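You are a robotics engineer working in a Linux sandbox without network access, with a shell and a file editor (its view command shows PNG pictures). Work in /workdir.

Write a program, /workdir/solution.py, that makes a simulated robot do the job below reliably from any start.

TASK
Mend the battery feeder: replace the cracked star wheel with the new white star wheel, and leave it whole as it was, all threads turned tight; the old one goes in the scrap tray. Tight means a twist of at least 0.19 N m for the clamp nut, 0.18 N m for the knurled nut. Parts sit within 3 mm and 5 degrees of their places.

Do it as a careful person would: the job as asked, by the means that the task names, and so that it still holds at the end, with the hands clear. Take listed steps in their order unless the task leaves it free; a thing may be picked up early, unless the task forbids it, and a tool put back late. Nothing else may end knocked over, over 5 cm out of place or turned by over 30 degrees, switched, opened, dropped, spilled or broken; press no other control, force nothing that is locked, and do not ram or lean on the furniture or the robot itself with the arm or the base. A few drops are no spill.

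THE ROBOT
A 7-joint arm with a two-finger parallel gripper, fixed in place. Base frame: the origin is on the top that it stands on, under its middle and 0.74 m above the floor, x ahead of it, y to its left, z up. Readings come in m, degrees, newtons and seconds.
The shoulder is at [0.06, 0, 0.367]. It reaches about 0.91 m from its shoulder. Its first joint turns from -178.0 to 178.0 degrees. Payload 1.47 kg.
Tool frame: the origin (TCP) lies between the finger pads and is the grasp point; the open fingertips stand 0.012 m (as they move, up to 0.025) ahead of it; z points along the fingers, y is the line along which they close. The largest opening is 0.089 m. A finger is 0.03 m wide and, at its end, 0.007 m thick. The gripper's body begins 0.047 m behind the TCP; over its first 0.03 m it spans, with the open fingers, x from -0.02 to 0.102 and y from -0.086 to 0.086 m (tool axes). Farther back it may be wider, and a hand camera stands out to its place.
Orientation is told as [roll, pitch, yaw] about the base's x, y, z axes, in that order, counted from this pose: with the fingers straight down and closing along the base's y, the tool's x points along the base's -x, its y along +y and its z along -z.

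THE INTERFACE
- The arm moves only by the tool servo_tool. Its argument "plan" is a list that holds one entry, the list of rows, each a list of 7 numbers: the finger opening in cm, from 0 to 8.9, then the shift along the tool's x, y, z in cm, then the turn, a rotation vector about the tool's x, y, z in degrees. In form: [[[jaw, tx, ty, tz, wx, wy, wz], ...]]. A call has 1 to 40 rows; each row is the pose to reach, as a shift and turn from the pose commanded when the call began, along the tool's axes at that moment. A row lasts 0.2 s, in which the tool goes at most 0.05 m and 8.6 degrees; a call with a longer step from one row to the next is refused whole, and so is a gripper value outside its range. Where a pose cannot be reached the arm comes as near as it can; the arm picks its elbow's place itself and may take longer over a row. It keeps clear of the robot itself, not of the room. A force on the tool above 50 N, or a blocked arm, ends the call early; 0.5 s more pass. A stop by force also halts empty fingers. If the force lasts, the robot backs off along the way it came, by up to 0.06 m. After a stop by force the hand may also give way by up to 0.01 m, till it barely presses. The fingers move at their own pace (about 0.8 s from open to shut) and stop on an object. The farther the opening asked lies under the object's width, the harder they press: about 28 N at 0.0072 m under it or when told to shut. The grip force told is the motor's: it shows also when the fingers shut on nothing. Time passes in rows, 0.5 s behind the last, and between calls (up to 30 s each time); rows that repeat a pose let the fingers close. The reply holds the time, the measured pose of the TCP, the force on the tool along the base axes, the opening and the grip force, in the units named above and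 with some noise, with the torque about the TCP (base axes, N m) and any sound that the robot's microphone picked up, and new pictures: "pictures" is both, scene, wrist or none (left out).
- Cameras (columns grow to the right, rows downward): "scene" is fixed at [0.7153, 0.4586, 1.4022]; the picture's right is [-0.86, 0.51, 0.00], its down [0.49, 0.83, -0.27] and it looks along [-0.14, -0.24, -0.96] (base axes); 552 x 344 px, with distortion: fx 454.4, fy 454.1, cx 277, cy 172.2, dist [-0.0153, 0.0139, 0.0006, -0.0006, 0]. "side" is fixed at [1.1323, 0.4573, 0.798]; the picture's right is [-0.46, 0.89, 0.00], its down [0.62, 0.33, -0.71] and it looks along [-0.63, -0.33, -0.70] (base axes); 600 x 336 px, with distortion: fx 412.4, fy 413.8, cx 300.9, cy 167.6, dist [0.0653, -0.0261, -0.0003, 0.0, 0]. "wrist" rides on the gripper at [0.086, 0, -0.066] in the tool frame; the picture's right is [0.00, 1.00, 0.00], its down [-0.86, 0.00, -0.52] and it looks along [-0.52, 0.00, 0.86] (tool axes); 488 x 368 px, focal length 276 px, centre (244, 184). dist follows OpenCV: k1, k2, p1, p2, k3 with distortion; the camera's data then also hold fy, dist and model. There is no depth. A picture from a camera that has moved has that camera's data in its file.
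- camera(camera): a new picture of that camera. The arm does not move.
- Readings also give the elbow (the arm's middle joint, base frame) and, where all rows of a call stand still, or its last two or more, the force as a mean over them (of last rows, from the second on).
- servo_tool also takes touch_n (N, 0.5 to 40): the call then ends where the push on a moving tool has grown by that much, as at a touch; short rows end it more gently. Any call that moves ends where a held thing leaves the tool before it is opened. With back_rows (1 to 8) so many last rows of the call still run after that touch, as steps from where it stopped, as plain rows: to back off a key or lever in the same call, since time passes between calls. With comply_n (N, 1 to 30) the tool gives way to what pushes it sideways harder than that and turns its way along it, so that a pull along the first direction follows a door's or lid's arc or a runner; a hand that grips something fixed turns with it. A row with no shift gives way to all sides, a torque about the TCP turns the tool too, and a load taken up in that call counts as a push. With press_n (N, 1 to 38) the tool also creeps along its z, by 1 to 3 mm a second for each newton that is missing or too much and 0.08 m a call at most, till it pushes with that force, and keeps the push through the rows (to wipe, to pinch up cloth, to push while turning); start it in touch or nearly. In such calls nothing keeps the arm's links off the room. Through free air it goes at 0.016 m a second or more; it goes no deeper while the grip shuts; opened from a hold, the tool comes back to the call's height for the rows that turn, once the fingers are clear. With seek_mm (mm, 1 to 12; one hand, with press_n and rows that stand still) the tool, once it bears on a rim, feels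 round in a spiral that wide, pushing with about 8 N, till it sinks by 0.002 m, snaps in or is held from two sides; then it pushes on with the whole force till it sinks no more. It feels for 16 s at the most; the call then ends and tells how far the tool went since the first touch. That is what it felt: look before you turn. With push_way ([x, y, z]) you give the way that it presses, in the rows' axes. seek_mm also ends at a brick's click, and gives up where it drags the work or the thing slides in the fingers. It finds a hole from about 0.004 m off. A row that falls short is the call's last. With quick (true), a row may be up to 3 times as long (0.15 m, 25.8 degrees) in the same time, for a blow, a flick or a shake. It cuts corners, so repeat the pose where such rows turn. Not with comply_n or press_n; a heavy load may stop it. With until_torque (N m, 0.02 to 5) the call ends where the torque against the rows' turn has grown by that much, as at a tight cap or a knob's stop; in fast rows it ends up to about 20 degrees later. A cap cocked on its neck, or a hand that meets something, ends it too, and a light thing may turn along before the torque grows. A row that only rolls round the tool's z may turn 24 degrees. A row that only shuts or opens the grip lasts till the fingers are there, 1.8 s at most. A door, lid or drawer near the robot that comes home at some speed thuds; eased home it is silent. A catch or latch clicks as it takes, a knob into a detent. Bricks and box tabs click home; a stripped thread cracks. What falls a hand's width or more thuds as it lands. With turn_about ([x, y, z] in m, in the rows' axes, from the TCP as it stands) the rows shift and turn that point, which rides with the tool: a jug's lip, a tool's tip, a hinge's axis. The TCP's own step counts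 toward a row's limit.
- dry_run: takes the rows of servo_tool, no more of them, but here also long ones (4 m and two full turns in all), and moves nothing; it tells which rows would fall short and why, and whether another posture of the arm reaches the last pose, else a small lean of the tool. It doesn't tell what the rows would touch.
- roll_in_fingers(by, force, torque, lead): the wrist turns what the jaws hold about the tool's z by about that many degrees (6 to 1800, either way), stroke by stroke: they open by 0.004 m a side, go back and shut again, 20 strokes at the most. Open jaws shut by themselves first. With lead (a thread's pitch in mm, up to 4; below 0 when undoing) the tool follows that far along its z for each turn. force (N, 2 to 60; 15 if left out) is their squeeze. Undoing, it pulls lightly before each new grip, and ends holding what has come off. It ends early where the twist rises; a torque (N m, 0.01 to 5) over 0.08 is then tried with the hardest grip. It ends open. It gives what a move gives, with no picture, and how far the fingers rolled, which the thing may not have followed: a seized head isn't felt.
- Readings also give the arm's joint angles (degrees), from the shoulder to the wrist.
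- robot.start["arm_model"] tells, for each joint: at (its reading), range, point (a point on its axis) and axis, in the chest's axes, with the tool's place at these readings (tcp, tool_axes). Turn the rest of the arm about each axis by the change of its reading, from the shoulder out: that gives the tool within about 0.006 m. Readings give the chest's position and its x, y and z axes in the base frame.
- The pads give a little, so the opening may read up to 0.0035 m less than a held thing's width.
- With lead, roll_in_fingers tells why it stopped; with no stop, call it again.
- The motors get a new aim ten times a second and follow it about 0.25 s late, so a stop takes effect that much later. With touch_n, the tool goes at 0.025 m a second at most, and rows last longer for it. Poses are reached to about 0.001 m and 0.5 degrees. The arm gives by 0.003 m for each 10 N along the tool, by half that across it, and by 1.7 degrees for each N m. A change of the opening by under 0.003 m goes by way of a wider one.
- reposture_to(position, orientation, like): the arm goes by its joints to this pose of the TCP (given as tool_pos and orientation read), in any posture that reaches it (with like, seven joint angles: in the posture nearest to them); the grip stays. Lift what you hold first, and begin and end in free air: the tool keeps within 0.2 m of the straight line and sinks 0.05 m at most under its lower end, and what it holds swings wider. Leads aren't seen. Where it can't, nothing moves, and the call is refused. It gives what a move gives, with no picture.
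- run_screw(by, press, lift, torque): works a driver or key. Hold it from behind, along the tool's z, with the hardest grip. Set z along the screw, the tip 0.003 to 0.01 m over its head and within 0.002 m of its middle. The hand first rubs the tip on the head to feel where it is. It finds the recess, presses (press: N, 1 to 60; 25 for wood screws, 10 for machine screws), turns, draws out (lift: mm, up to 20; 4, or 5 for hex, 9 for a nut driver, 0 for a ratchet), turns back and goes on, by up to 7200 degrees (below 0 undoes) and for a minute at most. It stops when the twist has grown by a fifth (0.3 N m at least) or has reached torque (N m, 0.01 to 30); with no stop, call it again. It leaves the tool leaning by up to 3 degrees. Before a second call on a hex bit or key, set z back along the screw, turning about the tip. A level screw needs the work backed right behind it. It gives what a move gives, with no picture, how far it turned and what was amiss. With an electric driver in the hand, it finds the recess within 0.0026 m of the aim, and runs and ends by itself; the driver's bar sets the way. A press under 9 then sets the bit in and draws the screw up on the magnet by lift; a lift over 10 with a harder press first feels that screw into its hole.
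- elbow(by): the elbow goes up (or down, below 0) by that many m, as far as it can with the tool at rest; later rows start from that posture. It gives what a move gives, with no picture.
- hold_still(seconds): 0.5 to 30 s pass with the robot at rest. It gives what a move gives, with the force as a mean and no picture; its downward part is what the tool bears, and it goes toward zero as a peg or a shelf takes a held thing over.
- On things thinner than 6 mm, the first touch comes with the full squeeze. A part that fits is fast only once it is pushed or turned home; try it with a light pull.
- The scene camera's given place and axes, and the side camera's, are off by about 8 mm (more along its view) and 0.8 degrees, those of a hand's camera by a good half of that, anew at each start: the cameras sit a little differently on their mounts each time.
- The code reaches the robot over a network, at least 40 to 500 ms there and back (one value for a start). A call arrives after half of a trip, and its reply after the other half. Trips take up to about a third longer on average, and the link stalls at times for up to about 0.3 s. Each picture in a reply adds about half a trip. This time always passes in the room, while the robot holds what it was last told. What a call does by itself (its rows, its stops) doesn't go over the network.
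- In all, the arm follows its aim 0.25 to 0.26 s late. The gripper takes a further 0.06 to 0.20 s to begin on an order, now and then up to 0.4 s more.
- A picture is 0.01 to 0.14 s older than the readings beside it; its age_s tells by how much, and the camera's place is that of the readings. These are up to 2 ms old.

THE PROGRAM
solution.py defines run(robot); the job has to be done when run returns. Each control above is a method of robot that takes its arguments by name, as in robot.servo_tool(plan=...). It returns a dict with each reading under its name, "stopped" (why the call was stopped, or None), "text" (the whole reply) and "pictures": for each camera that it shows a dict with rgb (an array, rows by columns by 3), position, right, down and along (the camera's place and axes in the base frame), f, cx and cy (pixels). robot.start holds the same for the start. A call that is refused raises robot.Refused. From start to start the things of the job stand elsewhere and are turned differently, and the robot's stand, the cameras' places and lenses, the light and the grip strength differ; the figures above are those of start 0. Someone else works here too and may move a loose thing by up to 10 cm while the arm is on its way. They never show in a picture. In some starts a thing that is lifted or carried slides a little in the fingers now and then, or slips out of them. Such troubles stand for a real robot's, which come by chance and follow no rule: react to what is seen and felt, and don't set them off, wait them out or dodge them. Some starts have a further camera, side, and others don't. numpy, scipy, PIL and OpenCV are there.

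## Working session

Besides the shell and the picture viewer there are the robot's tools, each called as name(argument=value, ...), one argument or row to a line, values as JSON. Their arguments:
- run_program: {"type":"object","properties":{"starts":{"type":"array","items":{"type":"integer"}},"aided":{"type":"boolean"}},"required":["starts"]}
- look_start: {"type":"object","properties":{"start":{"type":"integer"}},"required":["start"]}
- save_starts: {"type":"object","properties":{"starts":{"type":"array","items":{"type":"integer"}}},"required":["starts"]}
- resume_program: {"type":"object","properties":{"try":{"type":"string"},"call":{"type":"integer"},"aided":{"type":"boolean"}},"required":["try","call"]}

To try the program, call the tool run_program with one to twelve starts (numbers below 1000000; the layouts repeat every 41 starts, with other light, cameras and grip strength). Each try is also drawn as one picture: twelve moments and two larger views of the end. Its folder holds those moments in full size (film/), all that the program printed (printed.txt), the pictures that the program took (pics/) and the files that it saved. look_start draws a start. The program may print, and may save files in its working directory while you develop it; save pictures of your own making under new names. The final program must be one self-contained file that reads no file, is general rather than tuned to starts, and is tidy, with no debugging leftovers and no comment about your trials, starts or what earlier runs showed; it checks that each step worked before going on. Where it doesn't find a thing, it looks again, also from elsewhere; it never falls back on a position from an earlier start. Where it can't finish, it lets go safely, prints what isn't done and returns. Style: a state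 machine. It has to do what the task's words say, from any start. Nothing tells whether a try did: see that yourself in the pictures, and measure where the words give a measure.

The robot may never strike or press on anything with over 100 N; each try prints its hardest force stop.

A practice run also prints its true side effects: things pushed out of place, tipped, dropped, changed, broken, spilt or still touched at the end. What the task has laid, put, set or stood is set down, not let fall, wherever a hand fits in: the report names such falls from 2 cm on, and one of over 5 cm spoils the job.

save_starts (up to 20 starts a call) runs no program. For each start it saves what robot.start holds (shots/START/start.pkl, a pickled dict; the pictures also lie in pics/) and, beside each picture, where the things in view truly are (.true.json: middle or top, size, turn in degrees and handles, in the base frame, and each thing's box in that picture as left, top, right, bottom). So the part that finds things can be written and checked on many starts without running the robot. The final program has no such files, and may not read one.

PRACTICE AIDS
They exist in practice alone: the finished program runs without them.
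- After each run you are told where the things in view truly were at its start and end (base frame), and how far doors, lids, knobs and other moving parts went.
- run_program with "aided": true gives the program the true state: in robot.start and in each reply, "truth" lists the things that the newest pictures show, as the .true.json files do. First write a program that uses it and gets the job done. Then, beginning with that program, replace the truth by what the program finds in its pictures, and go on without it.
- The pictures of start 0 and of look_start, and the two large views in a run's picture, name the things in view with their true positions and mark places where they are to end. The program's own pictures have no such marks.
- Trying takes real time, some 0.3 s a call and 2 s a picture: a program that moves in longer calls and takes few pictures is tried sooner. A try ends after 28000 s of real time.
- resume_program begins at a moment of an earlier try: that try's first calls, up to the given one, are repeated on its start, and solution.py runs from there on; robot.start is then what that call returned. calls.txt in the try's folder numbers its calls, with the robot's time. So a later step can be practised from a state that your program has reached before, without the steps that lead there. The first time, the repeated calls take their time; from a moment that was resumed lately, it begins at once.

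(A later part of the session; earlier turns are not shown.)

```bash
cd /workdir && cat dev/src/c_vision.py dev/src/d_arm.py
```

```text
# ---------------------------------------------------------------- pictures

SUPPORT = itemgetter(1)          # of what fit returns
REACHES = (4, 3, 2, 1.5, 1.5)    # pixels within which an edge is sought, pass by pass


def widened(image, by):
    """The greatest value within so many pixels of each pixel."""
    return cv2.dilate(image, cv2.getStructuringElement(cv2.MORPH_ELLIPSE, (2 * by + 1, 2 * by + 1)))


def peaks_of(image, least, apart):
    """Yield row and column of an image's peaks, the highest first."""
    image = image.copy()
    while image.max() > least:
        row, column = np.unravel_index(image.argmax(), image.shape)
        cv2.circle(image, (int(column), int(row)), apart, least - 1, -1)
        yield row, column


class View:
    """A picture with its camera. A hand camera's view knows the tool's pose and the opening."""

    def __init__(self, picture, tool=None, width=None):
        self.rgb = np.asarray(picture["rgb"], np.float32)
        self.smooth = cv2.GaussianBlur(self.rgb, (0, 0), 0.6)
        axes = np.array([picture["right"], picture["down"], picture["along"]]).T
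        self.given = pose(picture["position"], Rotation.from_matrix(axes).as_rotvec(degrees=True))
        self.focal = np.array([picture["f"], picture.get("fy", picture["f"])])
        self.centre = np.array([picture["cx"], picture["cy"]]) - 0.5
        self.distortion = picture.get("dist")
        self.tool, self.width = tool, width
        self.set_mount(np.eye(4), 18)

    def set_mount(self, mount, margin=3):
        """Correct the camera's pose, and mask the fingers with a margin in pixels."""
        self.camera = self.given @ mount
        self.clear = np.zeros(self.rgb.shape[:2], np.uint8)
        self.clear[3:-3, 3:-3] = 1
        if self.tool is None:
            return
        fingers = sum(self.silhouette(apply(self.tool, section))
                      for side in (-1, 1) for section in finger_sections(self.width, side))
        self.clear[widened(fingers, margin) > 0] = 0

    @property
    def eye(self):
        return self.camera[:3, 3]

    def project(self, points, camera=None):
        local = apply(inverse(self.camera if camera is None else camera), points)
        flat = np.clip(local[..., :2] / np.maximum(local[..., 2:], 1e-4), -3, 3)
        if self.distortion is not None:
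            k1, k2, p1, p2, k3 = self.distortion
            x, y = flat[..., 0], flat[..., 1]
            r2 = np.minimum(x * x + y * y, 1.0)
            gain = 1 + r2 * (k1 + r2 * (k2 + r2 * k3))
            flat = np.stack([x * gain + 2 * p1 * x * y + p2 * (r2 + 2 * x * x),
                             y * gain + p1 * (r2 + 2 * y * y) + 2 * p2 * x * y], -1)
        return flat * self.focal + self.centre

    def sample(self, pixels, image=None):
        grid = np.asarray(pixels, np.float32)
        grid = grid[:, None] if grid.ndim == 2 else grid
        values = cv2.remap(self.smooth if image is None else image, grid, None, cv2.INTER_LINEAR)
        return values[:, 0] if np.ndim(pixels) == 2 else values

    def shows(self, pixels):
        return self.sample(pixels, self.clear) > 0

    def flatten(self, grid, z):
        """The colours at a grid of level places, and which of them the picture shows."""
        pixels = self.project(np.dstack([grid, np.full(grid.shape[:2], z)]))
        return self.sample(pixels), self.shows(pixels)

    def silhouette(self, points):
        """The pixels within the hull of these points."""
        hull = cv2.convexHull(np.round(self.project(points)).astype(np.int32))
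        return cv2.fillConvexPoly(np.zeros_like(self.clear), hull, 1)

    def flooded(self, mask):
        """A copy in which the hull of the mask's biggest patch has one even colour."""
        count, labels, stats, _ = cv2.connectedComponentsWithStats(mask.astype(np.uint8) & self.clear)
        result = copy(self)
        if count > 1:
            patch = labels == 1 + stats[1:, cv2.CC_STAT_AREA].argmax()
            hull = cv2.convexHull(cv2.findNonZero(patch.astype(np.uint8)))
            flat = cv2.fillConvexPoly(self.rgb.copy(), hull, np.median(self.rgb[patch], 0).tolist())
            result.smooth = cv2.GaussianBlur(flat, (0, 0), 0.6)
        return result


class Trace:
    """The visible edges of a shape in one view, each paired with the picture's nearest edge."""

    def __init__(self, view, shape, frame, others, reach):
        eye = apply(inverse(frame), view.eye)
        rims = np.vstack([solid.edges(eye, view.focal[0]) for solid in shape if solid.traced])
        points = apply(frame, rims[:, :3])
        shown = view.shows(view.project(points)) & ~hidden(points, view.eye, shape, frame, -0.8 * MM)
        for other, place in others:
            shown &= ~hidden(points, view.eye, other, place, 1.5 * MM)
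        self.view, self.points, self.weight = view, rims[shown, :3], rims[shown, 6]
        self.seen = float(shown.mean())
        self.normal = self.target = np.zeros((0, 2))
        self.strength = np.zeros(0)
        if shown.any():
            self.match(frame, rims[shown, 3:6], reach)

    def match(self, frame, tangents, reach):
        pixels = self.view.project(apply(frame, self.points))
        along = self.view.project(apply(frame, self.points + 0.1 * MM * tangents)) - pixels
        along /= np.linalg.norm(along, axis=1, keepdims=True) + 1e-9
        self.normal = np.stack([along[:, 1], -along[:, 0]], 1)
        offsets = np.arange(-reach - 1, reach + 1.01, 0.5)
        line = pixels[:, None] + offsets[:, None] * self.normal[:, None]
        profile = sum(self.view.sample(line + k * along[:, None]) for k in (-1, 0, 1)) / 3
        slope = np.linalg.norm(profile[:, 2:] - profile[:, :-2], axis=2)
        slope /= np.linalg.norm(profile[:, 1:-1], axis=2) + 60
        before, here, after = slope[:, :-2], slope[:, 1:-1], slope[:, 2:]
        offsets = offsets[2:-2]
        peaks = np.where((here >= before) & (here > after), here, 0)
        best = (np.sqrt(peaks) * np.exp(-0.5 * (offsets / reach) ** 2)).argmax(1)
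        pick = np.arange(len(best)), best
        bend = np.maximum(2 * here[pick] - before[pick] - after[pick], 1e-6)
        offset = offsets[best] + np.clip(0.25 * (after[pick] - before[pick]) / bend, -0.5, 0.5)
        self.target = pixels + offset[:, None] * self.normal
        self.strength = peaks[pick] ** 2 / (peaks[pick] ** 2 + 0.035 ** 2)

    def misses(self, frame, camera=None):
        pixels = self.view.project(apply(frame, self.points), camera)
        return ((pixels - self.target) * self.normal).sum(1)

    def support(self, frame):
        """The share of the visible outline that lies on an edge in the picture."""
        if len(self.points) < 12:
            return 0.0
        near = np.exp(-0.5 * (self.misses(frame) / 0.9) ** 2)
        return float(np.average(near * self.strength, weights=self.weight))


def solve(misses, weights, start, spread, scale):
    """Robust least squares; spread tells how far each unknown is expected to be from zero."""
    values, spread = np.array(start, float), np.asarray(spread, float)
    steps = np.diag(spread) * 1e-3
    base = misses(values)
    slopes = np.stack([misses(values + step) - base for step in steps], 1) * 1e3
    change = np.zeros(len(values))
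    for _ in range(6):
        weight = weights / (1 + ((base + slopes @ change) / scale) ** 2) ** 2
        normal = slopes.T @ (slopes * weight[:, None]) + np.eye(len(values))
        change = -np.linalg.solve(normal, slopes.T @ (weight * base) + values / spread)
    return values + change * spread


def fit(views, shape, place_of, spread, others=(), reaches=REACHES):
    """Fit a shape whose pose is place_of(unknowns). Returns the pose and its support."""
    values = np.zeros(len(spread))
    for reach in reaches:
        traces = [Trace(view, shape, place_of(values), others, reach) for view in views]
        weights = np.concatenate([trace.weight * trace.strength for trace in traces])
        values = solve(lambda v: np.concatenate([trace.misses(place_of(v)) for trace in traces]),
                       weights, values, spread, 0.6 * reach)
    frame = place_of(values)
    return frame, max(trace.support(frame) for trace in traces)


def level_grid(centre, radius, cell):
    steps = np.arange(-round(radius / cell), round(radius / cell) + 1) * cell
    return np.dstack(np.meshgrid(centre[0] + steps, centre[1] + steps))


def layers(colours, shown, *classes):
    """The direction and clearness of edges in a picture, then which pixels fall in each class."""
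    colours = cv2.GaussianBlur(colours, (0, 0), 0.8)
    by_x, by_y = (cv2.Sobel(colours, -1, *order, scale=1 / 8) for order in ((1, 0), (0, 1)))
    xx, yy, xy = (by_x * by_x).sum(2), (by_y * by_y).sum(2), (by_x * by_y).sum(2)
    shown = cv2.erode(shown.astype(np.uint8), np.ones((5, 5), np.uint8))
    gain = shown / (xx + yy + (0.025 * (np.linalg.norm(colours, axis=2) + 60)) ** 2)
    members = [shown * (belongs(colours) - 0.5) for belongs in classes]
    return np.dstack([(xx - yy) * gain, 2 * xy * gain, *members]).astype(np.float32)


def edge_kernel(points, normals, half, depth):
    """A kernel for layers that answers to edges at these offsets from its middle."""
    kernel = np.zeros((2 * half + 1, 2 * half + 1, depth), np.float32)
    columns, rows = np.clip(np.round(points).astype(int).T + half, 0, 2 * half)
    double = 2 * np.arctan2(normals[:, 1], normals[:, 0])
    np.add.at(kernel[..., :2], (rows, columns), np.c_[np.cos(double), np.sin(double)] / max(1, len(points)))
    return kernel


def scan(view, solid, z, centre, radius, yaws, count, coloured):
    """The upright poses, with foot at z, where the solid's top best matches the picture.

    Edges along its rim count, and so does its colour, which coloured tells for each pixel.
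    """
    size = np.linalg.norm(solid.points, axis=1).max()
    cell = max(1.5 * MM, size / 36)
    half = int(size / cell) + 2
    grid = level_grid(centre, radius + half * cell, cell)
    fields = layers(*view.flatten(grid, z + solid.top), coloured)
    scores = []
    for yaw in yaws:
        turn = upright(0, 0, 0, yaw)[:2, :2].T
        rim = solid.points @ turn / cell
        kernel = edge_kernel(rim, solid.normals @ turn, half, 3)
        columns, rows = np.round(0.75 * rim).astype(int).T + half
        np.add.at(kernel, (rows, columns, 2), 1 / len(rim))
        scores.append(cv2.matchTemplate(fields, kernel, cv2.TM_CCORR))
    turns = np.argmax(scores, 0)
    return [upright(*grid[row + half, column + half], z, yaws[turns[row, column]])
            for row, column in islice(peaks_of(np.max(scores, 0), 0.2, 3), count)]


def likeness(view, part, centre, places, classes):
    """Yield, for each attitude of the part, how well the view agrees with its middle at each place.

    The two classes tell the colour of the part and that of a nut's boss.
    """
    half = 30
    pitch = 1.25 * part.radius * view.focal[0] / np.linalg.norm(view.eye - centre) / half
    origin = view.project(centre)
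    pixels = level_grid(origin, 80 * pitch, pitch)
    fields = layers(view.sample(pixels), view.shows(pixels), *classes)
    where = ((view.project(places) - origin) / pitch + 80 - half).astype(np.float32)
    for attitude in part.attitudes():
        frame = shifted(attitude, centre)
        trace = Trace(view, part.shape, frame, (), 1)
        kernel = edge_kernel((view.project(apply(frame, trace.points)) - origin) / pitch, trace.normal, half, 4)
        cover = np.zeros(kernel.shape[:2], np.uint8)
        from_above = apply(inverse(frame), view.eye)[2] > part.shape[0].foot
        for solid in part.shape[1::-1] if from_above else part.shape[:2]:
            rims = (view.project(apply(frame, solid.corners)) - origin) / pitch + half
            cv2.fillConvexPoly(cover, cv2.convexHull(np.round(rims).astype(np.int32)),
                               3 if part.pitch and solid is part.shape[1] else 2)
        around = (widened(cover, 4) > 0) & (cover == 0)
        for layer, weight in ((2, 0.7), (3, 2.0)):
            kernel[..., layer] = weight * (cover == layer) / np.count_nonzero(cover)
        kernel[around, 2] = -0.5 / max(1, around.sum())
        yield cv2.remap(cv2.matchTemplate(fields, kernel, cv2.TM_CCORR), where, None, cv2.INTER_LINEAR)


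def tint(colours):
    """Lightness, redness and blueness, on a scale where the light's own colour only adds."""
    red, green, blue = np.moveaxis(np.log(colours + 6), -1, 0)
    return np.stack([green, red - green, blue - green], -1)


def yellow(colours):
    red, green, blue = np.moveaxis(colours, -1, 0)
    return (green - blue > 0.45 * green + 8) & (green > 0.6 * red) & (red > green)


def yellow_bar(view):
    """The rough pose of the feeder under the biggest yellow bar in a view, or None."""
    cell = 4 * MM
    grid = level_grid(SHOULDER, 0.9, cell)
    colours, shown = view.flatten(grid, BAR.seat[2, 3] + BAR_SHAPE[0].top)
    count, labels, stats, _ = cv2.connectedComponentsWithStats((yellow(colours) & shown).astype(np.uint8))
    if count < 2:
        return None
    places = grid[labels == 1 + stats[1:, cv2.CC_STAT_AREA].argmax()]
    middle = places.mean(0)
    axes = np.linalg.svd(places - middle, full_matrices=False)[2]
    length, width = np.ptp((places - middle) @ axes.T, axis=0)
    if not (0.17 < length < 0.28 and 0.03 < width < 0.09):
        return None
    return upright(*middle, 0, bearing(axes[0]))


def sight_feeder(view, rough, radius):
    """The whole feeder's edges in a view that may be off by the radius, or None."""
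    starts = [rough]
    if radius:
        yaws = yaw_of(rough) + np.arange(-6, 7, 1.5)
        bars = scan(view, BAR_SHAPE[0], BAR.seat[2, 3], rough[:2, 3], radius, yaws, 4, yellow)
        starts = [bar @ inverse(BAR.seat) for bar in bars]
    for start in starts:
        frame, support = fit([view], WHOLE_FEEDER, lambda v: start @ pose(v[:3], v[3:]),
                             [0.01] * 3 + [2] * 3, reaches=(8, 6, 4, 3, 2, 1.5))
        if support > 0.68:
            return Trace(view, WHOLE_FEEDER, frame, (), 1.5)
    return None


def calibrate(sightings, feeder):
    """The camera's mount and the feeder's pose that agree with the edges matched in all views."""
    def misses(values):
        mount, place = pose(values[:3], values[3:6]), feeder @ upright(*values[6:8], 0, values[8])
        return np.concatenate([trace.misses(place, trace.view.given @ mount) for trace in sightings])

    weights = np.concatenate([trace.weight * trace.strength for trace in sightings])
    values = np.zeros(9)
    for scale in (100, 20, 4, 1.5):
        values = solve(misses, weights, values, [0.01] * 3 + [1] * 3 + [0.05, 0.05, 10], scale)
    return (pose(values[:3], values[3:6]), feeder @ upright(*values[6:8], 0, values[8]),
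            float(np.median(np.abs(misses(values)))))


# ---------------------------------------------------------------- the arm

class Trouble(Exception):
    """A step did not work out."""


class Arm:
    """Moves the tool. Every move starts from the measured pose, so errors do not add up."""

    def __init__(self, robot):
        self.robot, self.reading = robot, robot.start
        self.jaw = WIDEST
        self.mount = None

    @property
    def tool(self):
        turn = Rotation.from_euler("xyz", self.reading["orientation"], degrees=True)
        return pose(self.reading["tool_pos"], turn.as_rotvec(degrees=True)) @ DOWN

    @property
    def joints(self):
        return np.array(self.reading["joint angles"])

    @property
    def width(self):
        return self.reading["width"]

    @property
    def twist(self):
        return self.reading["wrist_torque"][2]

    @property
    def stopped(self):
        return self.reading["stopped"]

    def send(self, steps, **options):
        """Run rows of shift (m) and turn along the tool's axes."""
        rows = [[100 * self.jaw, *(100 * np.asarray(step[:3])), *step[3:]] for step in steps]
        self.reading = self.robot.servo_tool(plan=[np.array(rows, float).tolist()], **options)

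    def move(self, goal, step=0.04, **options):
        """Go straight to a nearby pose, by rows of this length."""
        change = inverse(self.tool) @ goal
        whole = np.r_[change[:3, 3], turn_of(change)]
        count = min(39, int(max(np.linalg.norm(whole[:3]) / step, np.linalg.norm(whole[3:]) / 8)) + 1)
        self.send([whole * k / count for k in range(1, count + 1)] + [whole], **options)

    def sweep(self, goal):
        """The poses of forearm and tool in the course of a swing to the goal."""
        return [arm_frames(joints) for joints in np.linspace(self.joints, posture(goal), 30)]

    def swing(self, goal, like=None, halvings=2):
        """Go by the joints to a pose, which also brings the elbow back up; if refused, go in stages."""
        like = posture(goal) if like is None else like
        turn = Rotation.from_matrix((goal @ DOWN)[:3, :3]).as_euler("xyz", degrees=True)
        try:
            self.reading = self.robot.reposture_to(position=goal[:3, 3].tolist(), orientation=turn.tolist(),
                                                   like=like.tolist())
        except self.robot.Refused:
            if not halvings:
                raise
            halfway = (self.joints + like) / 2
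            self.swing(arm_frames(halfway)[1], halfway, halvings - 1)
            if not self.stopped:
                self.swing(goal, like, halvings - 1)

    def raise_elbow(self):
        """Bring the elbow back up if rolling the tool has swung it aside."""
        if abs(self.joints[2]) > 35:
            with suppress(self.robot.Refused):
                self.reading = self.robot.elbow(by=0.2)

    def roll(self, angle, advance=0.0, wait=0, rate=23.5, **options):
        """Turn about the tool's axis while advancing along it, after some rows at rest."""
        count = int(abs(angle) / rate) + 1
        self.send([np.zeros(6)] * wait + [np.array([0, 0, advance, 0, 0, angle]) * k / count
                                          for k in range(1, count + 1)], **options)

    def rest(self, rows=2, **options):
        self.send([np.zeros(6)] * rows, **options)

    def set_jaw(self, opening):
        self.jaw = opening
        self.rest(1)

    def look(self):
        """A picture from the hand camera, with the arm at rest."""
        self.rest(pictures="wrist")
        view = View(self.reading["pictures"]["wrist"], self.tool, self.width)
        if self.mount is not None:
            view.set_mount(self.mount)
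        return view
```

```bash
cd /workdir && cat dev/src/e_bench.py
```

```text
# ---------------------------------------------------------------- the workbench

class Bench:
    """The table's surface, the feeder's pose and the place of every thing that is not held.

    Maps lie in the feeder's frame, turned so that +y is the back, where the leaflet leans.
    """
    CELL = 3 * MM
    HALF = 200
    LEAFLET_SLOPE, LEAFLET_TOP = 2.0, 0.275
    BACK, WALL = 0.3, 0.42    # no part goes behind the first line, and no part of the hand behind the second
    OVERHANG = 0.025    # a wheel may come this much nearer to the table's edge than to a thing

    def __init__(self, feeder, views):
        self.feeder = feeder
        self.local = level_grid((0, 0), self.HALF * self.CELL, self.CELL)
        beyond = (np.abs(self.local) - (0.125, 0.075)).max(2)
        beside = (beyond > 0.015) & (beyond < 0.06)
        self.table, self.seen = np.zeros((2, *beyond.shape), bool)
        tints = []
        for view in views:
            colours, shown = view.flatten(self.to_base(self.local), 0.0)
            tinted = tint(cv2.GaussianBlur(colours, (0, 0), 0.9))
            tints.append(np.median(tinted[beside & shown], 0))
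            self.table |= shown & (np.abs(tinted - tints[-1]) < (0.45, 0.05, 0.07)).all(2)
            self.seen |= shown
        self.table_tint = np.median(tints, 0)
        self.table = self.opened(self.table, 3)
        if np.percentile(self.local[self.table][:, 1], (2, 98)).sum() < 0:
            self.feeder = feeder @ upright(0, 0, 0, 180)
            self.table, self.seen = np.flip([self.table, self.seen], (1, 2)).copy()
        self.places = {part: self.feeder @ part.seat for part in TAKE_OFF}
        self.fitted = set(TAKE_OFF)
        self.spots = {}
        self.snags = []    # poses of the tool that the arm has failed to reach
        self.fixtures = np.zeros(self.table.shape, np.float32)

    def map_fixtures(self):
        """Take what stands unexplained behind the feeder for the leaflet, and add stand and wall."""
        known = self.relief(self.things()) > 0
        self.table |= self.grown(known, 0.009) > 0
        behind = self.opened(self.seen & ~self.table & (self.local[..., 1] > 0.1), 11)
        _, labels, stats, _ = cv2.connectedComponentsWithStats(behind.astype(np.uint8))
        behind &= stats[labels, cv2.CC_STAT_AREA] * self.CELL ** 2 > 0.025
        depth = np.zeros(self.table.shape, np.float32)
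        for row in range(1, len(depth)):
            depth[row] = (depth[row - 1] + self.CELL) * behind[row]
        leaflet = cv2.dilate(depth, np.ones((1, 15), np.uint8)) * self.LEAFLET_SLOPE
        self.fixtures = np.maximum(np.minimum(leaflet, self.LEAFLET_TOP), self.relief([(STAND, np.eye(4))]))
        self.fixtures[self.local[..., 1] > self.WALL] = 1.0
        self.table &= self.local[..., 1] < self.BACK

    @staticmethod
    def opened(image, cells):
        """The map without what is narrower than so many cells."""
        square = np.ones((cells, cells), np.uint8)
        return cv2.morphologyEx(image.astype(np.float32), cv2.MORPH_OPEN, square).astype(image.dtype)

    def grown(self, image, by):
        return widened(image.astype(np.float32), round(by / self.CELL))

    def to_base(self, places):
        return places @ self.feeder[:2, :2].T + self.feeder[:2, 3]

    def cells(self, points):
        """Column and row of points of the base frame."""
        local = (points[..., :2] - self.feeder[:2, 3]) @ self.feeder[:2, :2]
        return np.clip(np.round(local / self.CELL).astype(np.int32) + self.HALF, 0, 2 * self.HALF)

    def read(self, image, points):
        cells = self.cells(points)
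        return image[cells[..., 1], cells[..., 0]]

    def things(self, without=None):
        """Shape and pose of the feeder's frame and of every thing at rest."""
        return [(FRAME, self.feeder)] + [(thing.shape, place) for thing, place in self.places.items()
                                         if thing is not without]

    def relief(self, things):
        heights = np.zeros(self.table.shape, np.float32)
        rims = [apply(place, solid.corners) for shape, place in things for solid in shape if not solid.hole]
        for rim in sorted(rims, key=lambda points: points[:, 2].max()):
            cv2.fillPoly(heights, [cv2.convexHull(self.cells(rim))], float(rim[:, 2].max()))
        return heights

    def heights(self, without=None):
        return np.maximum(self.fixtures, self.relief(self.things(without)))

    def on_stud(self, part, place):
        return gap(place, self.feeder @ part.seat) < 8 * MM and place[2, 3] > part.seat[2, 3] - 5 * MM

    def at_seat(self, part, place):
        seat = self.feeder @ part.seat
        return gap(place, seat) < 2.2 * MM and -3.5 * MM < place[2, 3] - seat[2, 3] < 2.5 * MM and lean_of(place) < 4

    def in_tray(self, place):
        return np.abs(apply(inverse(self.places[TRAY]), place[:3, 3])).max() < 0.05 and place[2, 3] < 0.02

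    @staticmethod
    def on_table(place):
        return abs(place[2, 3]) < 3 * MM and lean_of(place) < 4

    def may_rest(self, part, place):
        """Whether the part, at this place, would neither float nor sink into the table or a fixture."""
        hull = apply(place, part.hull)
        below = self.read(self.grown(self.heights(part), 0.006), hull)
        sunk = (self.read(self.grown(self.fixtures, 0.006), hull) - hull[:, 2]).max()
        return (hull[:, 2] - below).min() < 6 * MM and sunk < 7 * MM

    def in_sight(self, point, eye, part):
        """Whether nothing but the part stands between a point and the eye."""
        return not any(hidden(point[None], eye, shape, place, 3 * MM)[0] for shape, place in self.things(part))

    # ------------------------------------------------------------ seeing

    def coloured(self, thing, colours):
        seen = tint(colours) - self.table_tint
        return ((seen > thing.colour[:, 0]) & (seen < thing.colour[:, 1])).all(-1)

    def stands_out(self, thing, colours):
        """Which colours are the thing's, and not those of the table or of a shadow on it."""
        light, red, blue = np.moveaxis(tint(colours) - self.table_tint, -1, 0)
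        return self.coloured(thing, colours) & ((np.abs(blue - red) > 0.055) | (light < -0.85))

    def has_colour(self, view, thing, solid, place):
        pixels = view.project(apply(place, np.c_[0.75 * solid.points, np.full(len(solid.points), solid.top)]))
        shown = view.shows(pixels)
        return shown.mean() > 0.3 and self.coloured(thing, view.sample(pixels[shown])).mean() > 0.5

    def spot(self, view, thing, centre, radius, z=0.0):
        """The pose of a thing that stands upright at this height near the centre, or None."""
        shape, others, reaches = thing.shape, self.things(thing), REACHES
        if thing is TRAY:
            shape, reaches = TRAY_BLOCK, (24, 16, 8) + REACHES
            view = view.flooded(self.coloured(TRAY, view.smooth))
        taken = [place for other, place in self.places.items()
                 if TRAY not in (thing, other) and other is not thing and abs(place[2, 3] - z) < 5 * MM]

        def measure(start):
            return fit([view], shape, lambda v: start @ upright(v[0], v[1], 0, v[2]), (0.003, 0.003, 6),
                       others, reaches)

        best, least = None, 0.5
        for start in scan(view, shape[0], z, centre, radius, thing.yaws(), 6,
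                          lambda colours: self.coloured(thing, colours)):
            if least > 0.75 or any(gap(start, place) < 0.012 for place in taken):
                continue
            if self.has_colour(view, thing, shape[0], start):
                best, least = max((best, least), measure(start), key=SUPPORT)
        if best is None:
            return None
        if thing is BAR:
            return max((measure(best @ upright(x * MM, 0)) for x in range(-15, 16, 3)), key=SUPPORT)[0]
        if shape is WHEEL_SHAPE:
            return max((best, best @ upright(0, 0, 0, 45)),
                       key=lambda place: Trace(view, WHEEL_SHAPE[2:], place, (), 2).support(place))
        return best

    def suspects(self, view, part, centre):
        """Places where the view shows the part's colour, or a nut's brass, and no known thing explains it."""
        floor = self.opened(self.relief(self.things(part)), 7)
        points = np.dstack([self.to_base(self.local), floor + part.middle[2]])
        near = np.linalg.norm(points[..., :2] - centre, axis=2) < 0.26
        table = near & ~self.opened(~self.table, 49) & (self.fixtures == 0)
        found = []
        for thing, size in [(part, part.radius)] + [(DISC, 7 * MM)] * bool(part.pitch):
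            mask = self.stands_out(thing, view.smooth) * view.clear
            covers = [view.silhouette(apply(place, solid.corners))
                      for shape, place in self.things(part) for solid in shape]
            for cover in [cover for cover in covers if (mask & cover).sum() > 0.4 * (view.clear & cover).sum()]:
                mask[widened(cover, 4) > 0] = 0
            share = (view.sample(view.project(points), mask) * table).astype(np.float32)
            share = cv2.GaussianBlur(share, (0, 0), size / 2 / self.CELL)
            found += [(points[peak], share[peak] - 2 * np.linalg.norm(points[peak][:2] - centre))
                      for peak in islice(peaks_of(share, 0.2, int(2 * part.radius / self.CELL)), 2)]
        return [point for point, _ in sorted(found, key=SUPPORT, reverse=True)]

    def locate(self, views, part, centre):
        """The pose of a part that lies anyhow near the centre, or None."""
        flat = level_grid(centre, 2 * part.radius, part.radius / 12)
        levels = centre[2] + np.arange(-1, 1, 0.07) * max(0.025, 0.7 * part.radius)
        places = np.vstack([np.dstack([flat, np.full(flat.shape[:2], z)]) for z in levels if z > 0])
        floor = np.where(self.grown(self.fixtures, 0.012) > 0, np.inf, self.opened(self.relief(self.things(part)), 7))
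        free = places[..., 2] > self.read(floor, places)
        classes = partial(self.stands_out, part), partial(self.coloured, DISC)
        guesses = []
        for attitude, *scores in zip(part.attitudes(),
                                     *(likeness(view, part, centre, places, classes) for view in views)):
            score = np.mean(scores, 0) * free
            guesses.append((shifted(attitude, places.reshape(-1, 3)[score.argmax()]), score.max()))
        best, least, others = None, 1.05, self.things(part)
        for guess, score in sorted(guesses, key=SUPPORT)[-8:]:
            middle = guess @ pose(part.middle)
            place, _ = fit(views, part.shape, lambda v: middle @ pose(v[:3], v[3:]) @ pose(-part.middle),
                           [0.1 * part.radius] * 3 + [4] * 3, others, REACHES if part.small else (12, 8, 6) + REACHES)
            support = np.mean([Trace(view, part.shape, place, others, 1.5).support(place) for view in views])
            if min(score, support) > 0.35 and score + support > least and self.may_rest(part, place):
                best, least = place, score + support
        return best

    def seated(self, view, part):
        """The part's pose if the view shows it on its seat, else None."""
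        seat, others = self.feeder @ part.seat, self.things(part)
        starts = [seat @ upright(0, 0, 0, yaw) for yaw in (part.yaws()[::2] if part.pitch else [0])]
        place, support = max((fit([view], part.shape, lambda v: start @ upright(*v),
                                  (0.4 * MM, 0.4 * MM, 2 * MM, 4), others) for start in starts),
                             key=SUPPORT)
        return place if support > 0.45 and self.at_seat(part, place) else None

    def held(self, view, part, in_hand):
        """The part's pose in the tool's frame as the view shows it, or None."""
        pad = fingertip(part.span) - 5 * MM

        def measure(guess, spread):
            def place_of(v):
                return view.tool @ pose(v[:3] + (0, 0, pad), (v[3], v[4], 0)) @ pose((0, 0, -pad)) \
                    @ guess @ upright(0, 0, 0, v[5])
            place, support = fit([view], part.shape, place_of, spread)
            return inverse(view.tool) @ place, support

        loose = (3 * MM, 0.7 * MM, 3 * MM, 0.7, 6, 6)
        spins = part.yaws()[::2] if part.pitch else [0]
        best, support = max((measure(in_hand @ upright(0, 0, 0, spin), loose) for spin in spins), key=SUPPORT)
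        steady, firm = measure(in_hand @ upright(0, 0, 0, yaw_of(inverse(in_hand) @ best)),
                               (1.5 * MM, 0.5 * MM, 0.2 * MM, 0.2, 0.3, 3))
        if firm > max(0.5, support - 0.04):
            return steady
        if support < 0.65:
            for x, z, tilt in product((0, -5 * MM, 5 * MM), (0, 4 * MM, 8 * MM), (0, -12, 12, -24, 24, -36, 36)):
                guess = pose((x, 0, z + pad), (0, tilt, 0)) @ pose((0, 0, -pad)) @ in_hand
                best, support = max((best, support), measure(guess, loose), key=SUPPORT)
                if support > 0.75:
                    break
        return best if support > 0.55 else None

    def note(self, thing, place):
        """Record a thing's place, with the turn nearest to the one that it had."""
        if thing in self.places and thing.period:
            turn = yaw_of(self.places[thing]) - yaw_of(place)
            place = place @ upright(0, 0, 0, thing.period * round(turn / thing.period))
        self.places[thing] = place

    def feeder_in(self, view, held=()):
        """The feeder's pose as this view shows it, which takes out the arm's own error there."""
        others = self.things()[1:] + list(held)
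        return fit([view], FRAME, lambda v: self.feeder @ upright(v[0], v[1], 0, v[2]),
                   (0.15 * MM, 0.15 * MM, 0.05), others, (2, 1.5))[0]

    # ------------------------------------------------------------ planning

    def effort(self, tool, width, maps):
        """How awkward a pose of the tool is; infinite if it cannot be taken."""
        def clearances(points):
            return np.array([np.min(points[:, 2] - self.read(heights, points)) for heights in maps])

        close, wide = clearances(apply(tool, hand_points(width)))
        if close < -1 * MM:
            return np.inf
        joints = posture(tool)
        bend, twist, wrist = joints[3], abs(joints[4]), abs(joints[6])
        if not 36 < bend < 174 or twist > 80 or joints[5] < -88 or wrist > 169:
            return np.inf
        if clearances(apply(arm_frames(joints)[0], FOREARM)).min() < 5 * MM:
            return np.inf
        strain = max(0.0, 60 - bend) / 15 + max(0.0, bend - 167) / 5 + (twist / 50) ** 2 + (wrist / 160) ** 4
        strain += max(0.0, twist - 60) / 5 + max(0.0, wrist - 160) / 2
        snags = sum(gap(tool, snag) < 0.02 and np.linalg.norm(turn_of(inverse(snag) @ tool)) < 25 for snag in self.snags)
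        return strain + 2.0 * (wide < -1 * MM) + 6.0 * snags

    def maps(self, without=None):
        """Height maps with a narrow and with a wide berth."""
        heights = self.heights(without)
        return self.grown(heights, 0.003), self.grown(heights, 0.009)

    def ceiling(self, points):
        """The heights that points have to keep in passing; the arm itself goes round its stand's pole."""
        return np.clip(self.read(self.grown(self.heights(), 0.018), points), 0.04, self.LEAFLET_TOP) + 0.018

    def block(self, place, radius):
        """Keep clear of a place where something unknown was felt."""
        self.table &= np.linalg.norm(self.to_base(self.local) - place[:2, 3], axis=2) > min(radius, 0.07)

    def access(self, part, spot, maps):
        """The share of the hand's turns in which it can hold the part on this spot with ease."""
        return np.mean([self.effort(spot @ part.grip(yaw, part.tilts[0]), part.opening, maps) < 3
                        for yaw in range(0, 360, 180 if part is BAR else 45)])

    def has_spot(self, part):
        """Whether a place is reserved for the part and nothing has come to stand on it or too near."""
        if part not in self.spots or not self.access(part, self.spots[part], self.maps(part)):
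            return False
        return not self.read(self.relief(self.things(part)), apply(self.spots[part], part.hull)).any()

    def room(self, heights, overhang=0.0):
        """How far each place is from all that stands on the table, and from the table's edge."""
        free, firm = (cv2.distanceTransform(mask.astype(np.uint8), cv2.DIST_L2, 5) * self.CELL
                      for mask in (heights == 0, self.table))
        return np.minimum(free, firm + overhang)

    def booked(self, part):
        """The height map as it will be with the other parts on their spots."""
        spots = [(BAR_BERTH if other is BAR else other.shape, spot)
                 for other, spot in self.spots.items() if other is not part]
        return np.maximum(self.heights(part), self.relief(spots))

    def clearings(self, part):
        """Free places for a small part with the most room for a tilted hand."""
        places = self.to_base(self.local)
        stretch = np.abs(np.linalg.norm(places - SHOULDER[:2], axis=2) - 0.52)
        room = self.room(self.heights(part)) * (self.room(self.booked(part)) > part.radius + 0.02) * (stretch < 0.19)
        return [places[peak] for peak in islice(peaks_of(room, 0.03, 20), 10)]

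    def choose_spot(self, part):
        """Reserve a free place on the table, near the part's seat, where the hand has room."""
        self.spots.pop(part, None)
        heights = self.booked(part)
        room = self.room(heights, self.OVERHANG * (part.shape is WHEEL_SHAPE))
        places = self.to_base(self.local[::3, ::3].reshape(-1, 2))
        stretch = np.abs(np.linalg.norm(places - SHOULDER[:2], axis=1) - 0.475)
        way = np.linalg.norm(places - (self.feeder @ part.seat)[:2, 3], axis=1)
        options = []
        for yaw in yaw_of(self.feeder) + (np.arange(0, 180, 30) if part is BAR else np.zeros(1)):
            if part is BAR:
                spine = np.outer(np.linspace(-0.1, 0.1, 9), upright(0, 0, 0, yaw)[:2, 0])
                spare = self.read(room, places[:, None] + spine).min(1) - 0.024
            else:
                spare = self.read(room, places) - part.radius
            cost = way + 6 * np.maximum(0, 0.035 - spare) + 3 * np.maximum(0, stretch - 0.2)
            options += [(cost[k], *places[k], yaw) for k in np.flatnonzero((spare > 0.012) & (stretch < 0.26))]
        maps = self.grown(heights, 0.009), self.grown(heights, 0.021)
        best, least = None, np.inf
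        for cost, x, y, yaw in sorted(options):
            if cost >= least:
                break
            spot = upright(x, y, 0, yaw)
            share = self.access(part, spot, maps)
            cost += 0.4 * max(0.0, 0.375 - share)
            if share and cost < least:
                best, least = spot, cost
        if best is None:
            raise Trouble(f"there is no room to put the {part.name} down")
        self.spots[part] = best
```

```bash
cd /workdir && sed -n 1,400p dev/src/f_job.py
```

```text
# ---------------------------------------------------------------- the job

class State(Enum):
    SURVEY = auto()
    CHOOSE = auto()
    SEARCH = auto()
    UNSCREW = auto()
    PICK_UP = auto()
    RETRIEVE = auto()
    PUT_DOWN = auto()
    LAY_DOWN = auto()
    FIT = auto()
    START_THREAD = auto()
    RUN_DOWN = auto()
    TIGHTEN = auto()
    INSPECT = auto()
    RECOVER = auto()
    GIVE_UP = auto()
    DONE = auto()


class Job:
    """One method for each state; each returns the next state or raises Trouble."""
    STROKE = 150        # the last joint swings this far either way while turning a nut
    TIGHT = (0.29, 0.26, 0.23)    # N m, aimed at grip by grip; all have a margin over what is asked
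    TILTS = range(-30, 46, 15)    # of the tool, for turning a toppled part
    MOST_ATTEMPTS = 16    # grips and troubles with any one part

    def __init__(self, robot):
        self.robot, self.arm = robot, Arm(robot)
        self.bench = None
        self.part = self.target = self.in_hand = None
        self.stud = None
        self.lost, self.put_off = set(), set()
        self.scrapped = False
        self.attempts = Counter()

    def run(self):
        state = State.SURVEY
        while state is not State.DONE:
            try:
                state = getattr(self, state.name.lower())()
            except (Trouble, self.robot.Refused) as trouble:
                self.note_trouble(trouble)
                if state in (State.SEARCH, State.RETRIEVE) and self.in_hand is None and self.part in TAKE_OFF[:-1]:
                    self.put_off.add(self.part)
                state = State.RECOVER
            if self.attempts[self.part] > self.MOST_ATTEMPTS and state is not State.DONE:
                state = State.GIVE_UP

    def note_trouble(self, trouble):
        print(f"Trouble: {trouble}.")
        self.attempts[self.part] += 1

    # ------------------------------------------------------------ moving

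    def check(self):
        """Make sure that the last move ran to its end and that a held part is still there."""
        if self.in_hand is not None and not self.holding():
            raise Trouble(f"the {self.part.name} has left the fingers")
        if self.arm.stopped:
            raise Trouble(f"the arm was stopped: {self.arm.stopped}")

    def holding(self):
        return abs(self.arm.width - self.part.span) < 5 * MM and self.arm.reading["finger_force"] > 5

    @contextmanager
    def heading_for(self, goal):
        """If the way to this pose fails, see to it that later plans avoid the pose."""
        try:
            yield
        except (Trouble, self.robot.Refused):
            if self.bench and (self.in_hand is None or self.holding()):
                self.bench.snags.append(goal)
            raise

    def go(self, goal, step=0.04):
        for _ in range(2):
            self.arm.move(goal, step)
            self.check()
            if np.linalg.norm(self.arm.tool[:3, 3] - goal[:3, 3]) < 5 * MM:
                return
        raise Trouble("the arm falls short")

    def rise(self, by, step=0.04):
        self.go(shifted(self.arm.tool, by * UP), step)

    def ease(self, by):
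        """Shift the tool slowly, and stop if it catches on something."""
        self.arm.move(shifted(self.arm.tool, by), 0.005, touch_n=14)
        self.check()

    def load(self):
        """Points on the underside of the held part, in the tool's frame."""
        if self.in_hand is None:
            return np.zeros((0, 3))
        return apply(self.in_hand, self.part.hull)

    def headroom(self, goal, points):
        """How high both ends of a swing must be for the arm and for points on the tool to clear all."""
        path = self.arm.sweep(goal)
        levels = np.linspace(path[0][1][2, 3], path[-1][1][2, 3], len(path))
        riders = np.array([np.vstack([apply(forearm, FOREARM), apply(tool, points)]) - level * UP
                           for (forearm, tool), level in zip(path, levels)])
        ceiling = self.bench.ceiling(riders) if self.bench else Bench.LEAFLET_TOP + 0.02
        return float(np.max(ceiling - riders[..., 2]))

    def travel(self, goal, opening=None):
        """Go up, across and down to a pose, clear of all that stands on the table."""
        arm = self.arm
        arm.raise_elbow()
        points = np.vstack([hand_points(max(arm.width, opening or 0)), self.load()])
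        hover = goal
        for _ in range(3):
            height = self.headroom(hover, points)
            hover = shifted(goal, max(0.0, height - goal[2, 3]) * UP)
            if arm.tool[2, 3] < height - 4 * MM:
                self.rise(height - arm.tool[2, 3])
        with self.heading_for(goal):
            arm.swing(hover)
            self.check()
        if opening is not None:
            arm.jaw = opening
        if np.linalg.norm(arm.tool[:3, 3] - goal[:3, 3]) > 3 * MM:
            self.go(goal, 0.025)

    def settle(self, goal):
        """Take out what is left of the arm's error at this pose."""
        for _ in range(3):
            error = inverse(self.arm.tool) @ goal
            if np.linalg.norm(error[:3, 3]) < 0.45 * MM and np.linalg.norm(turn_of(error)) < 0.5:
                return
            self.arm.move(goal)
            self.check()

    def reach_down(self, goal):
        """Bring the open fingers down round a part, feeling for anything in the way."""
        with self.heading_for(goal):
            self.go(shifted(goal, 0.026 * UP), 0.02)
            self.arm.move(shifted(goal, 0.004 * UP), 0.005, touch_n=6)
            self.check()
        self.settle(goal)

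    def foot(self):
        """The height of the held part's foot."""
        return (self.arm.tool @ self.in_hand)[2, 3]

    def feel_down(self, z, force):
        """Lower the held part till it touches something or its foot is at z."""
        self.arm.move(shifted(self.arm.tool, (z - self.foot()) * UP), 0.003, touch_n=force)
        if not self.holding():
            self.check()

    def easiest(self, places, in_hand, maps, wrist=None):
        """Of these poses of the part, the one that suits the hand best, and its effort."""
        def effort(place):
            tool = place @ inverse(in_hand)
            turn = wrist_angle(tool) - (wrist_angle(self.arm.tool) if wrist is None else wrist)
            return self.bench.effort(tool, self.part.opening, maps) + abs(turn) / (400 if wrist is None else 10)
        return min(((place, effort(place)) for place in places), key=lambda option: option[1])

    # ------------------------------------------------------------ gripping

    def take(self, place, tool):
        """Grip the part, which lies at this place, with the tool at that pose, and lift it clear."""
        part, arm, bench = self.part, self.arm, self.bench
        self.attempts[part] += 1
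        self.reach_down(tool)
        arm.set_jaw(0.0)
        if not self.holding():
            raise Trouble(f"the fingers did not get the {part.name}")
        self.in_hand = inverse(arm.tool) @ place
        self.in_hand[1, 3] = 0.0
        del bench.places[part]
        bench.fitted.discard(part)
        self.lift_clear()

    def lift_clear(self):
        """Ease the held part off its stud, or off its place and out from under the robot's mounting plate."""
        if self.bench.on_stud(self.part, self.arm.tool @ self.in_hand):
            self.ease(max(self.part.stud_top + 4 * MM - self.foot(), 5 * MM) * UP)
            return
        self.ease(0.025 * UP)
        corners = STAND[0].outline
        offsets = apply(self.arm.tool, self.load())[:, :2] - corners.mean(0)
        beyond = np.abs(offsets) - np.ptp(corners, axis=0) / 2
        if beyond.max(1).min() < 3 * MM:
            axis = beyond.mean(0).argmax()
            self.ease(np.eye(3)[axis] * np.copysign(6 * MM - beyond[:, axis].min(), offsets[:, axis].mean()))

    def let_go(self):
        self.bench.places[self.part] = self.arm.tool @ self.in_hand
        self.in_hand = None
        self.arm.set_jaw(self.part.opening)

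    def look_at_held(self):
        """Measure how the part lies in the fingers. Returns the view, or None if it cannot tell."""
        view = self.arm.look()
        self.check()
        seen = self.bench.held(view, self.part, self.in_hand)
        if seen is None:
            return None
        self.in_hand = seen
        return view

    def destinations(self, kind):
        """The poses that the part may be given on its seat, in the tray or on the table."""
        part, bench = self.part, self.bench
        if kind == "seat":
            place, step = bench.feeder @ part.seat, 15 if part.pitch or not part.period else part.period
        elif kind == "tray":
            tray = bench.places[TRAY]
            reach = gap(tray, pose(SHOULDER))
            reach += np.clip(np.clip(reach, 0.235, 0.815) - reach, -0.01, 0.01)
            place, step = upright(*polar(reach, azimuth(tray[:3, 3])), TRAY_FLOOR), 15
        else:
            if not bench.has_spot(part):
                bench.choose_spot(part)
            place, step = bench.spots[part], 180 if part is BAR else 15
        return [place @ upright(0, 0, 0, yaw) for yaw in range(0, 360, step)]

    def plan_grip(self):
        """The grip that serves both where the part is and where it goes."""
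        part, bench = self.part, self.bench
        place, maps = bench.places[part], bench.maps(part)
        yaws = range(0, 360, 180 if part is BAR else 15)
        shifts = [(0, 0, 0)]
        if part not in bench.fitted and not bench.on_table(place):
            shifts = [(x, 0, z) for x in ((0, 42, -42) if part is BAR else (0,)) for z in (0, 2, 4)]
        for shift, self.target in product(np.array(shifts) * MM, dict.fromkeys((self.target, "table"))):
            places = self.destinations(self.target)
            best, least, there = None, np.inf, {}
            for tilt, yaw in product(part.tilts, yaws):
                if abs(tilt) / 12 > least or tilt and part.pitch and self.target == "seat":
                    continue
                grip, kind = shifted(part.grip(yaw, tilt), shift), (tilt, yaw % (360 // len(places)))
                effort = self.easiest([place], inverse(grip), maps)[1] + abs(tilt) / 12
                if effort < least and kind not in there:
                    there[kind] = self.easiest(places, inverse(grip), maps)[1]
                if effort + there.get(kind, 0) < least:
                    best, least = grip, effort + there[kind]
            if best is not None:
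                return best
        raise Trouble(f"the hand has no room to grip the {part.name}")

    def layings(self):
        """The poses of the tool in which it can lay a small part down.

        Each comes with its effort, and with that of the grip that would go on turning the part there.
        """
        part, maps, options = self.part, self.bench.maps(self.part), []
        for place, yaw in product(self.bench.clearings(part), range(0, 360, 30)):
            point = np.r_[place, part.radius + 4 * MM]
            again = self.bench.effort(part.pinch(point, yaw, self.TILTS[-1]), part.opening, maps)
            for tool in (part.pinch(point, yaw, tilt) for tilt in self.TILTS[:3]):
                options.append((tool, self.bench.effort(tool, part.opening, maps), min(again, 15)))
        return [option for option in options if np.isfinite(option[1])]

    def best_laying(self, layings, in_hand):
        """The one that leaves the part upright, else on its rim, else on its head; and its cost."""
        fingers = np.vstack(finger_sections(self.part.span, 1))
        best, least = None, np.inf
        for tool, cost, again in layings:
            place = tool @ in_hand
            lean = lean_of(place)
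            if lean < 22:
                cost += lean / 4
            elif 75 < lean < 110 and place[:2, 2] @ tool[:2, 0] < 0:
                cost += 15 + again + abs(lean - 90) / 4
            elif lean > 165:
                cost += 50 + again + (180 - lean) / 4
            else:
                continue
            if cost < least:
                fall = apply(place, self.part.hull)[:, 2].min() - apply(tool, fingers)[:, 2].min()
                best, least = min((best, least), (tool, cost + max(0.0, fall / MM)), key=SUPPORT)
        return best, least

    def plan_turn(self):
        """The tool's pose for gripping a toppled part so that it can be turned toward upright."""
        part, bench = self.part, self.bench
        place, maps, layings = bench.places[part], bench.maps(part), self.layings()
        axis, core = place[:3, 2], apply(place, (0, 0, part.middle[2] + part.shape[0].foot / 3))
        best, least = None, np.inf
        for yaw, tilt, slide in product(range(0, 360, 15), self.TILTS, range(-12, 13, 4)):
            tool = part.pinch(core, bearing(axis) + yaw, tilt, slide * MM)
            if abs(tool[:3, 1] @ axis) > 0.2:
                continue
            effort = bench.effort(shifted(tool, -2.5 * MM * UP), part.opening, maps) + abs(slide) / 8
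            if effort < least:
                effort += self.best_laying(layings, inverse(tool) @ place)[1]
            if effort < least:
                best, least = tool, effort
        if best is None:
            raise Trouble(f"the hand has no room to grip the {part.name}")
        return best

    # ------------------------------------------------------------ looking

    def rough_feeder(self):
        """The feeder's rough pose, from any camera; the arm moves aside if it hides the bar."""
        pictures = self.robot.start["pictures"]
        names = sorted(pictures, key=lambda name: name == "wrist")
        for swing in (None, 0, 50, -50, 90, -90):
            if swing is not None:
                self.travel(hand_at(*polar(0.42, swing), 0.42, 120))
                pictures = {name: self.robot.camera(camera=name)["pictures"][name] for name in names}
            for name in names:
                feeder = yellow_bar(View(pictures[name]))
                if feeder is not None:
                    return feeder
        raise Trouble("the feeder is not to be seen")

    def circle(self, centre, z, aside):
        """Views of a place from four sides; aside sets the hand off so that it shifts as it turns."""
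        arm, views = self.arm, []
        across = upright(0, 0, 0, azimuth(centre))[:2, 1]
        for wrist in sorted((-135, -45, 45, 135), reverse=arm.joints[6] > 0):
            x, y = centre - np.sign(wrist) * aside * across
            goal = hand_at(x, y, z, wrist)
            if aside:
                self.travel(goal, WIDEST)
            elif views:
                arm.roll(wrist - wrist_angle(arm.tool))
                self.check()
            else:
                self.go(goal)
            views.append(arm.look())
        return views

    def vantages(self, centre, heights=(0.24, 0.33), level=0.0, part=None):
        """Poses from which the hand camera overlooks a place, or a part there, the handiest first."""
        maps, poses = self.bench.maps(), []
        for wrist, z in product((-150, -90, -30, 30, 90, 150), heights):
            place = centre + (0.45 * (z - level) - 0.05) * hand_at(*centre, z, wrist)[:2, 0] - SHOULDER[:2]
            reach = np.linalg.norm(place)
            tool = hand_at(*(SHOULDER[:2] + place * np.clip(reach, 0.3, 0.72 - 0.35 * z) / reach), z, wrist)
            sight = apply(inverse(tool), (*centre, level)) - CAMERA
            off = np.hypot(np.degrees(np.arctan2(-sight[0], sight[2])) - 25,
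                           np.degrees(np.arctan2(sight[1], np.hypot(sight[0], sight[2]))))
            if part and not self.bench.in_sight(np.r_[centre, level], apply(tool, CAMERA), part):
                continue
            if self.bench.effort(tool, WIDEST, maps) < 2 and all(wrist != other[1] for other in poses):
                poses.append((off + abs(wrist - wrist_angle(self.arm.tool)) / 15, wrist, tool))
        return [tool for _, _, tool in sorted(poses, key=lambda option: option[0])]

    def views_from(self, tools):
        for tool in tools:
            self.travel(tool, WIDEST)
            yield self.arm.look()

    def overviews(self, last):
        """Yield views of a place from three sides, then views of all the table, each with its centre."""
        areas = self.bench.to_base(np.array(list(product((0.25, 0, -0.25), (-0.08, 0.2)))))
        areas = sorted(areas, key=lambda centre: np.linalg.norm(centre - last))
        for centre, looks in [(last, 3)] + [(centre, 2) for centre in areas]:
            for view in self.views_from(self.vantages(centre)[:looks]):
                yield view, centre

    def find_tray(self):
        bench = self.bench
        for view, centre in self.overviews(bench.places.get(TRAY, bench.feeder)[:2, 3]):
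            place = bench.spot(view, TRAY, centre, 0.25)
            if place is not None:
                bench.note(TRAY, place)
                return
        raise Trouble("the scrap tray is not to be seen")

    def examine(self, part, point):
        """The part's pose if close views from three sides show it near this point, else None."""
        heights = point[2] + 0.7 * part.radius + np.array([0.09, 0.15, 0.21])
        views = list(self.views_from(self.vantages(point[:2], heights, point[2], part)[:3]))
        return self.bench.locate(views, part, point) if len(views) > 1 else None

    def leads(self, part):
        """Yield the points where a lost part may be, the likeliest first."""
        bench = self.bench
        last = bench.places.get(part, bench.feeder @ part.seat)
        middle, seat = apply(last, part.middle), bench.feeder @ part.seat
        bench.places[part] = upright(*middle[:2])
        if gap(last, seat) < 0.02:
            yield apply(seat, part.middle)
        below = np.r_[middle[:2], bench.read(bench.heights(part), middle) + part.middle[2]]
        if middle[2] < 0.04:
            yield below
        for count, (view, centre) in enumerate(self.overviews(middle[:2]), 1):
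            yield from bench.suspects(view, part, centre)
            if count == 3:
                yield below

    def find(self, part):
        """Look closely wherever the part may be, and record how it lies."""
        bench, tried = self.bench, []
        for point in self.leads(part):
            if any(np.linalg.norm(point - other) < part.radius + 5 * MM for other in tried):
                continue
            tried.append(point)
            place = self.examine(part, point)
```

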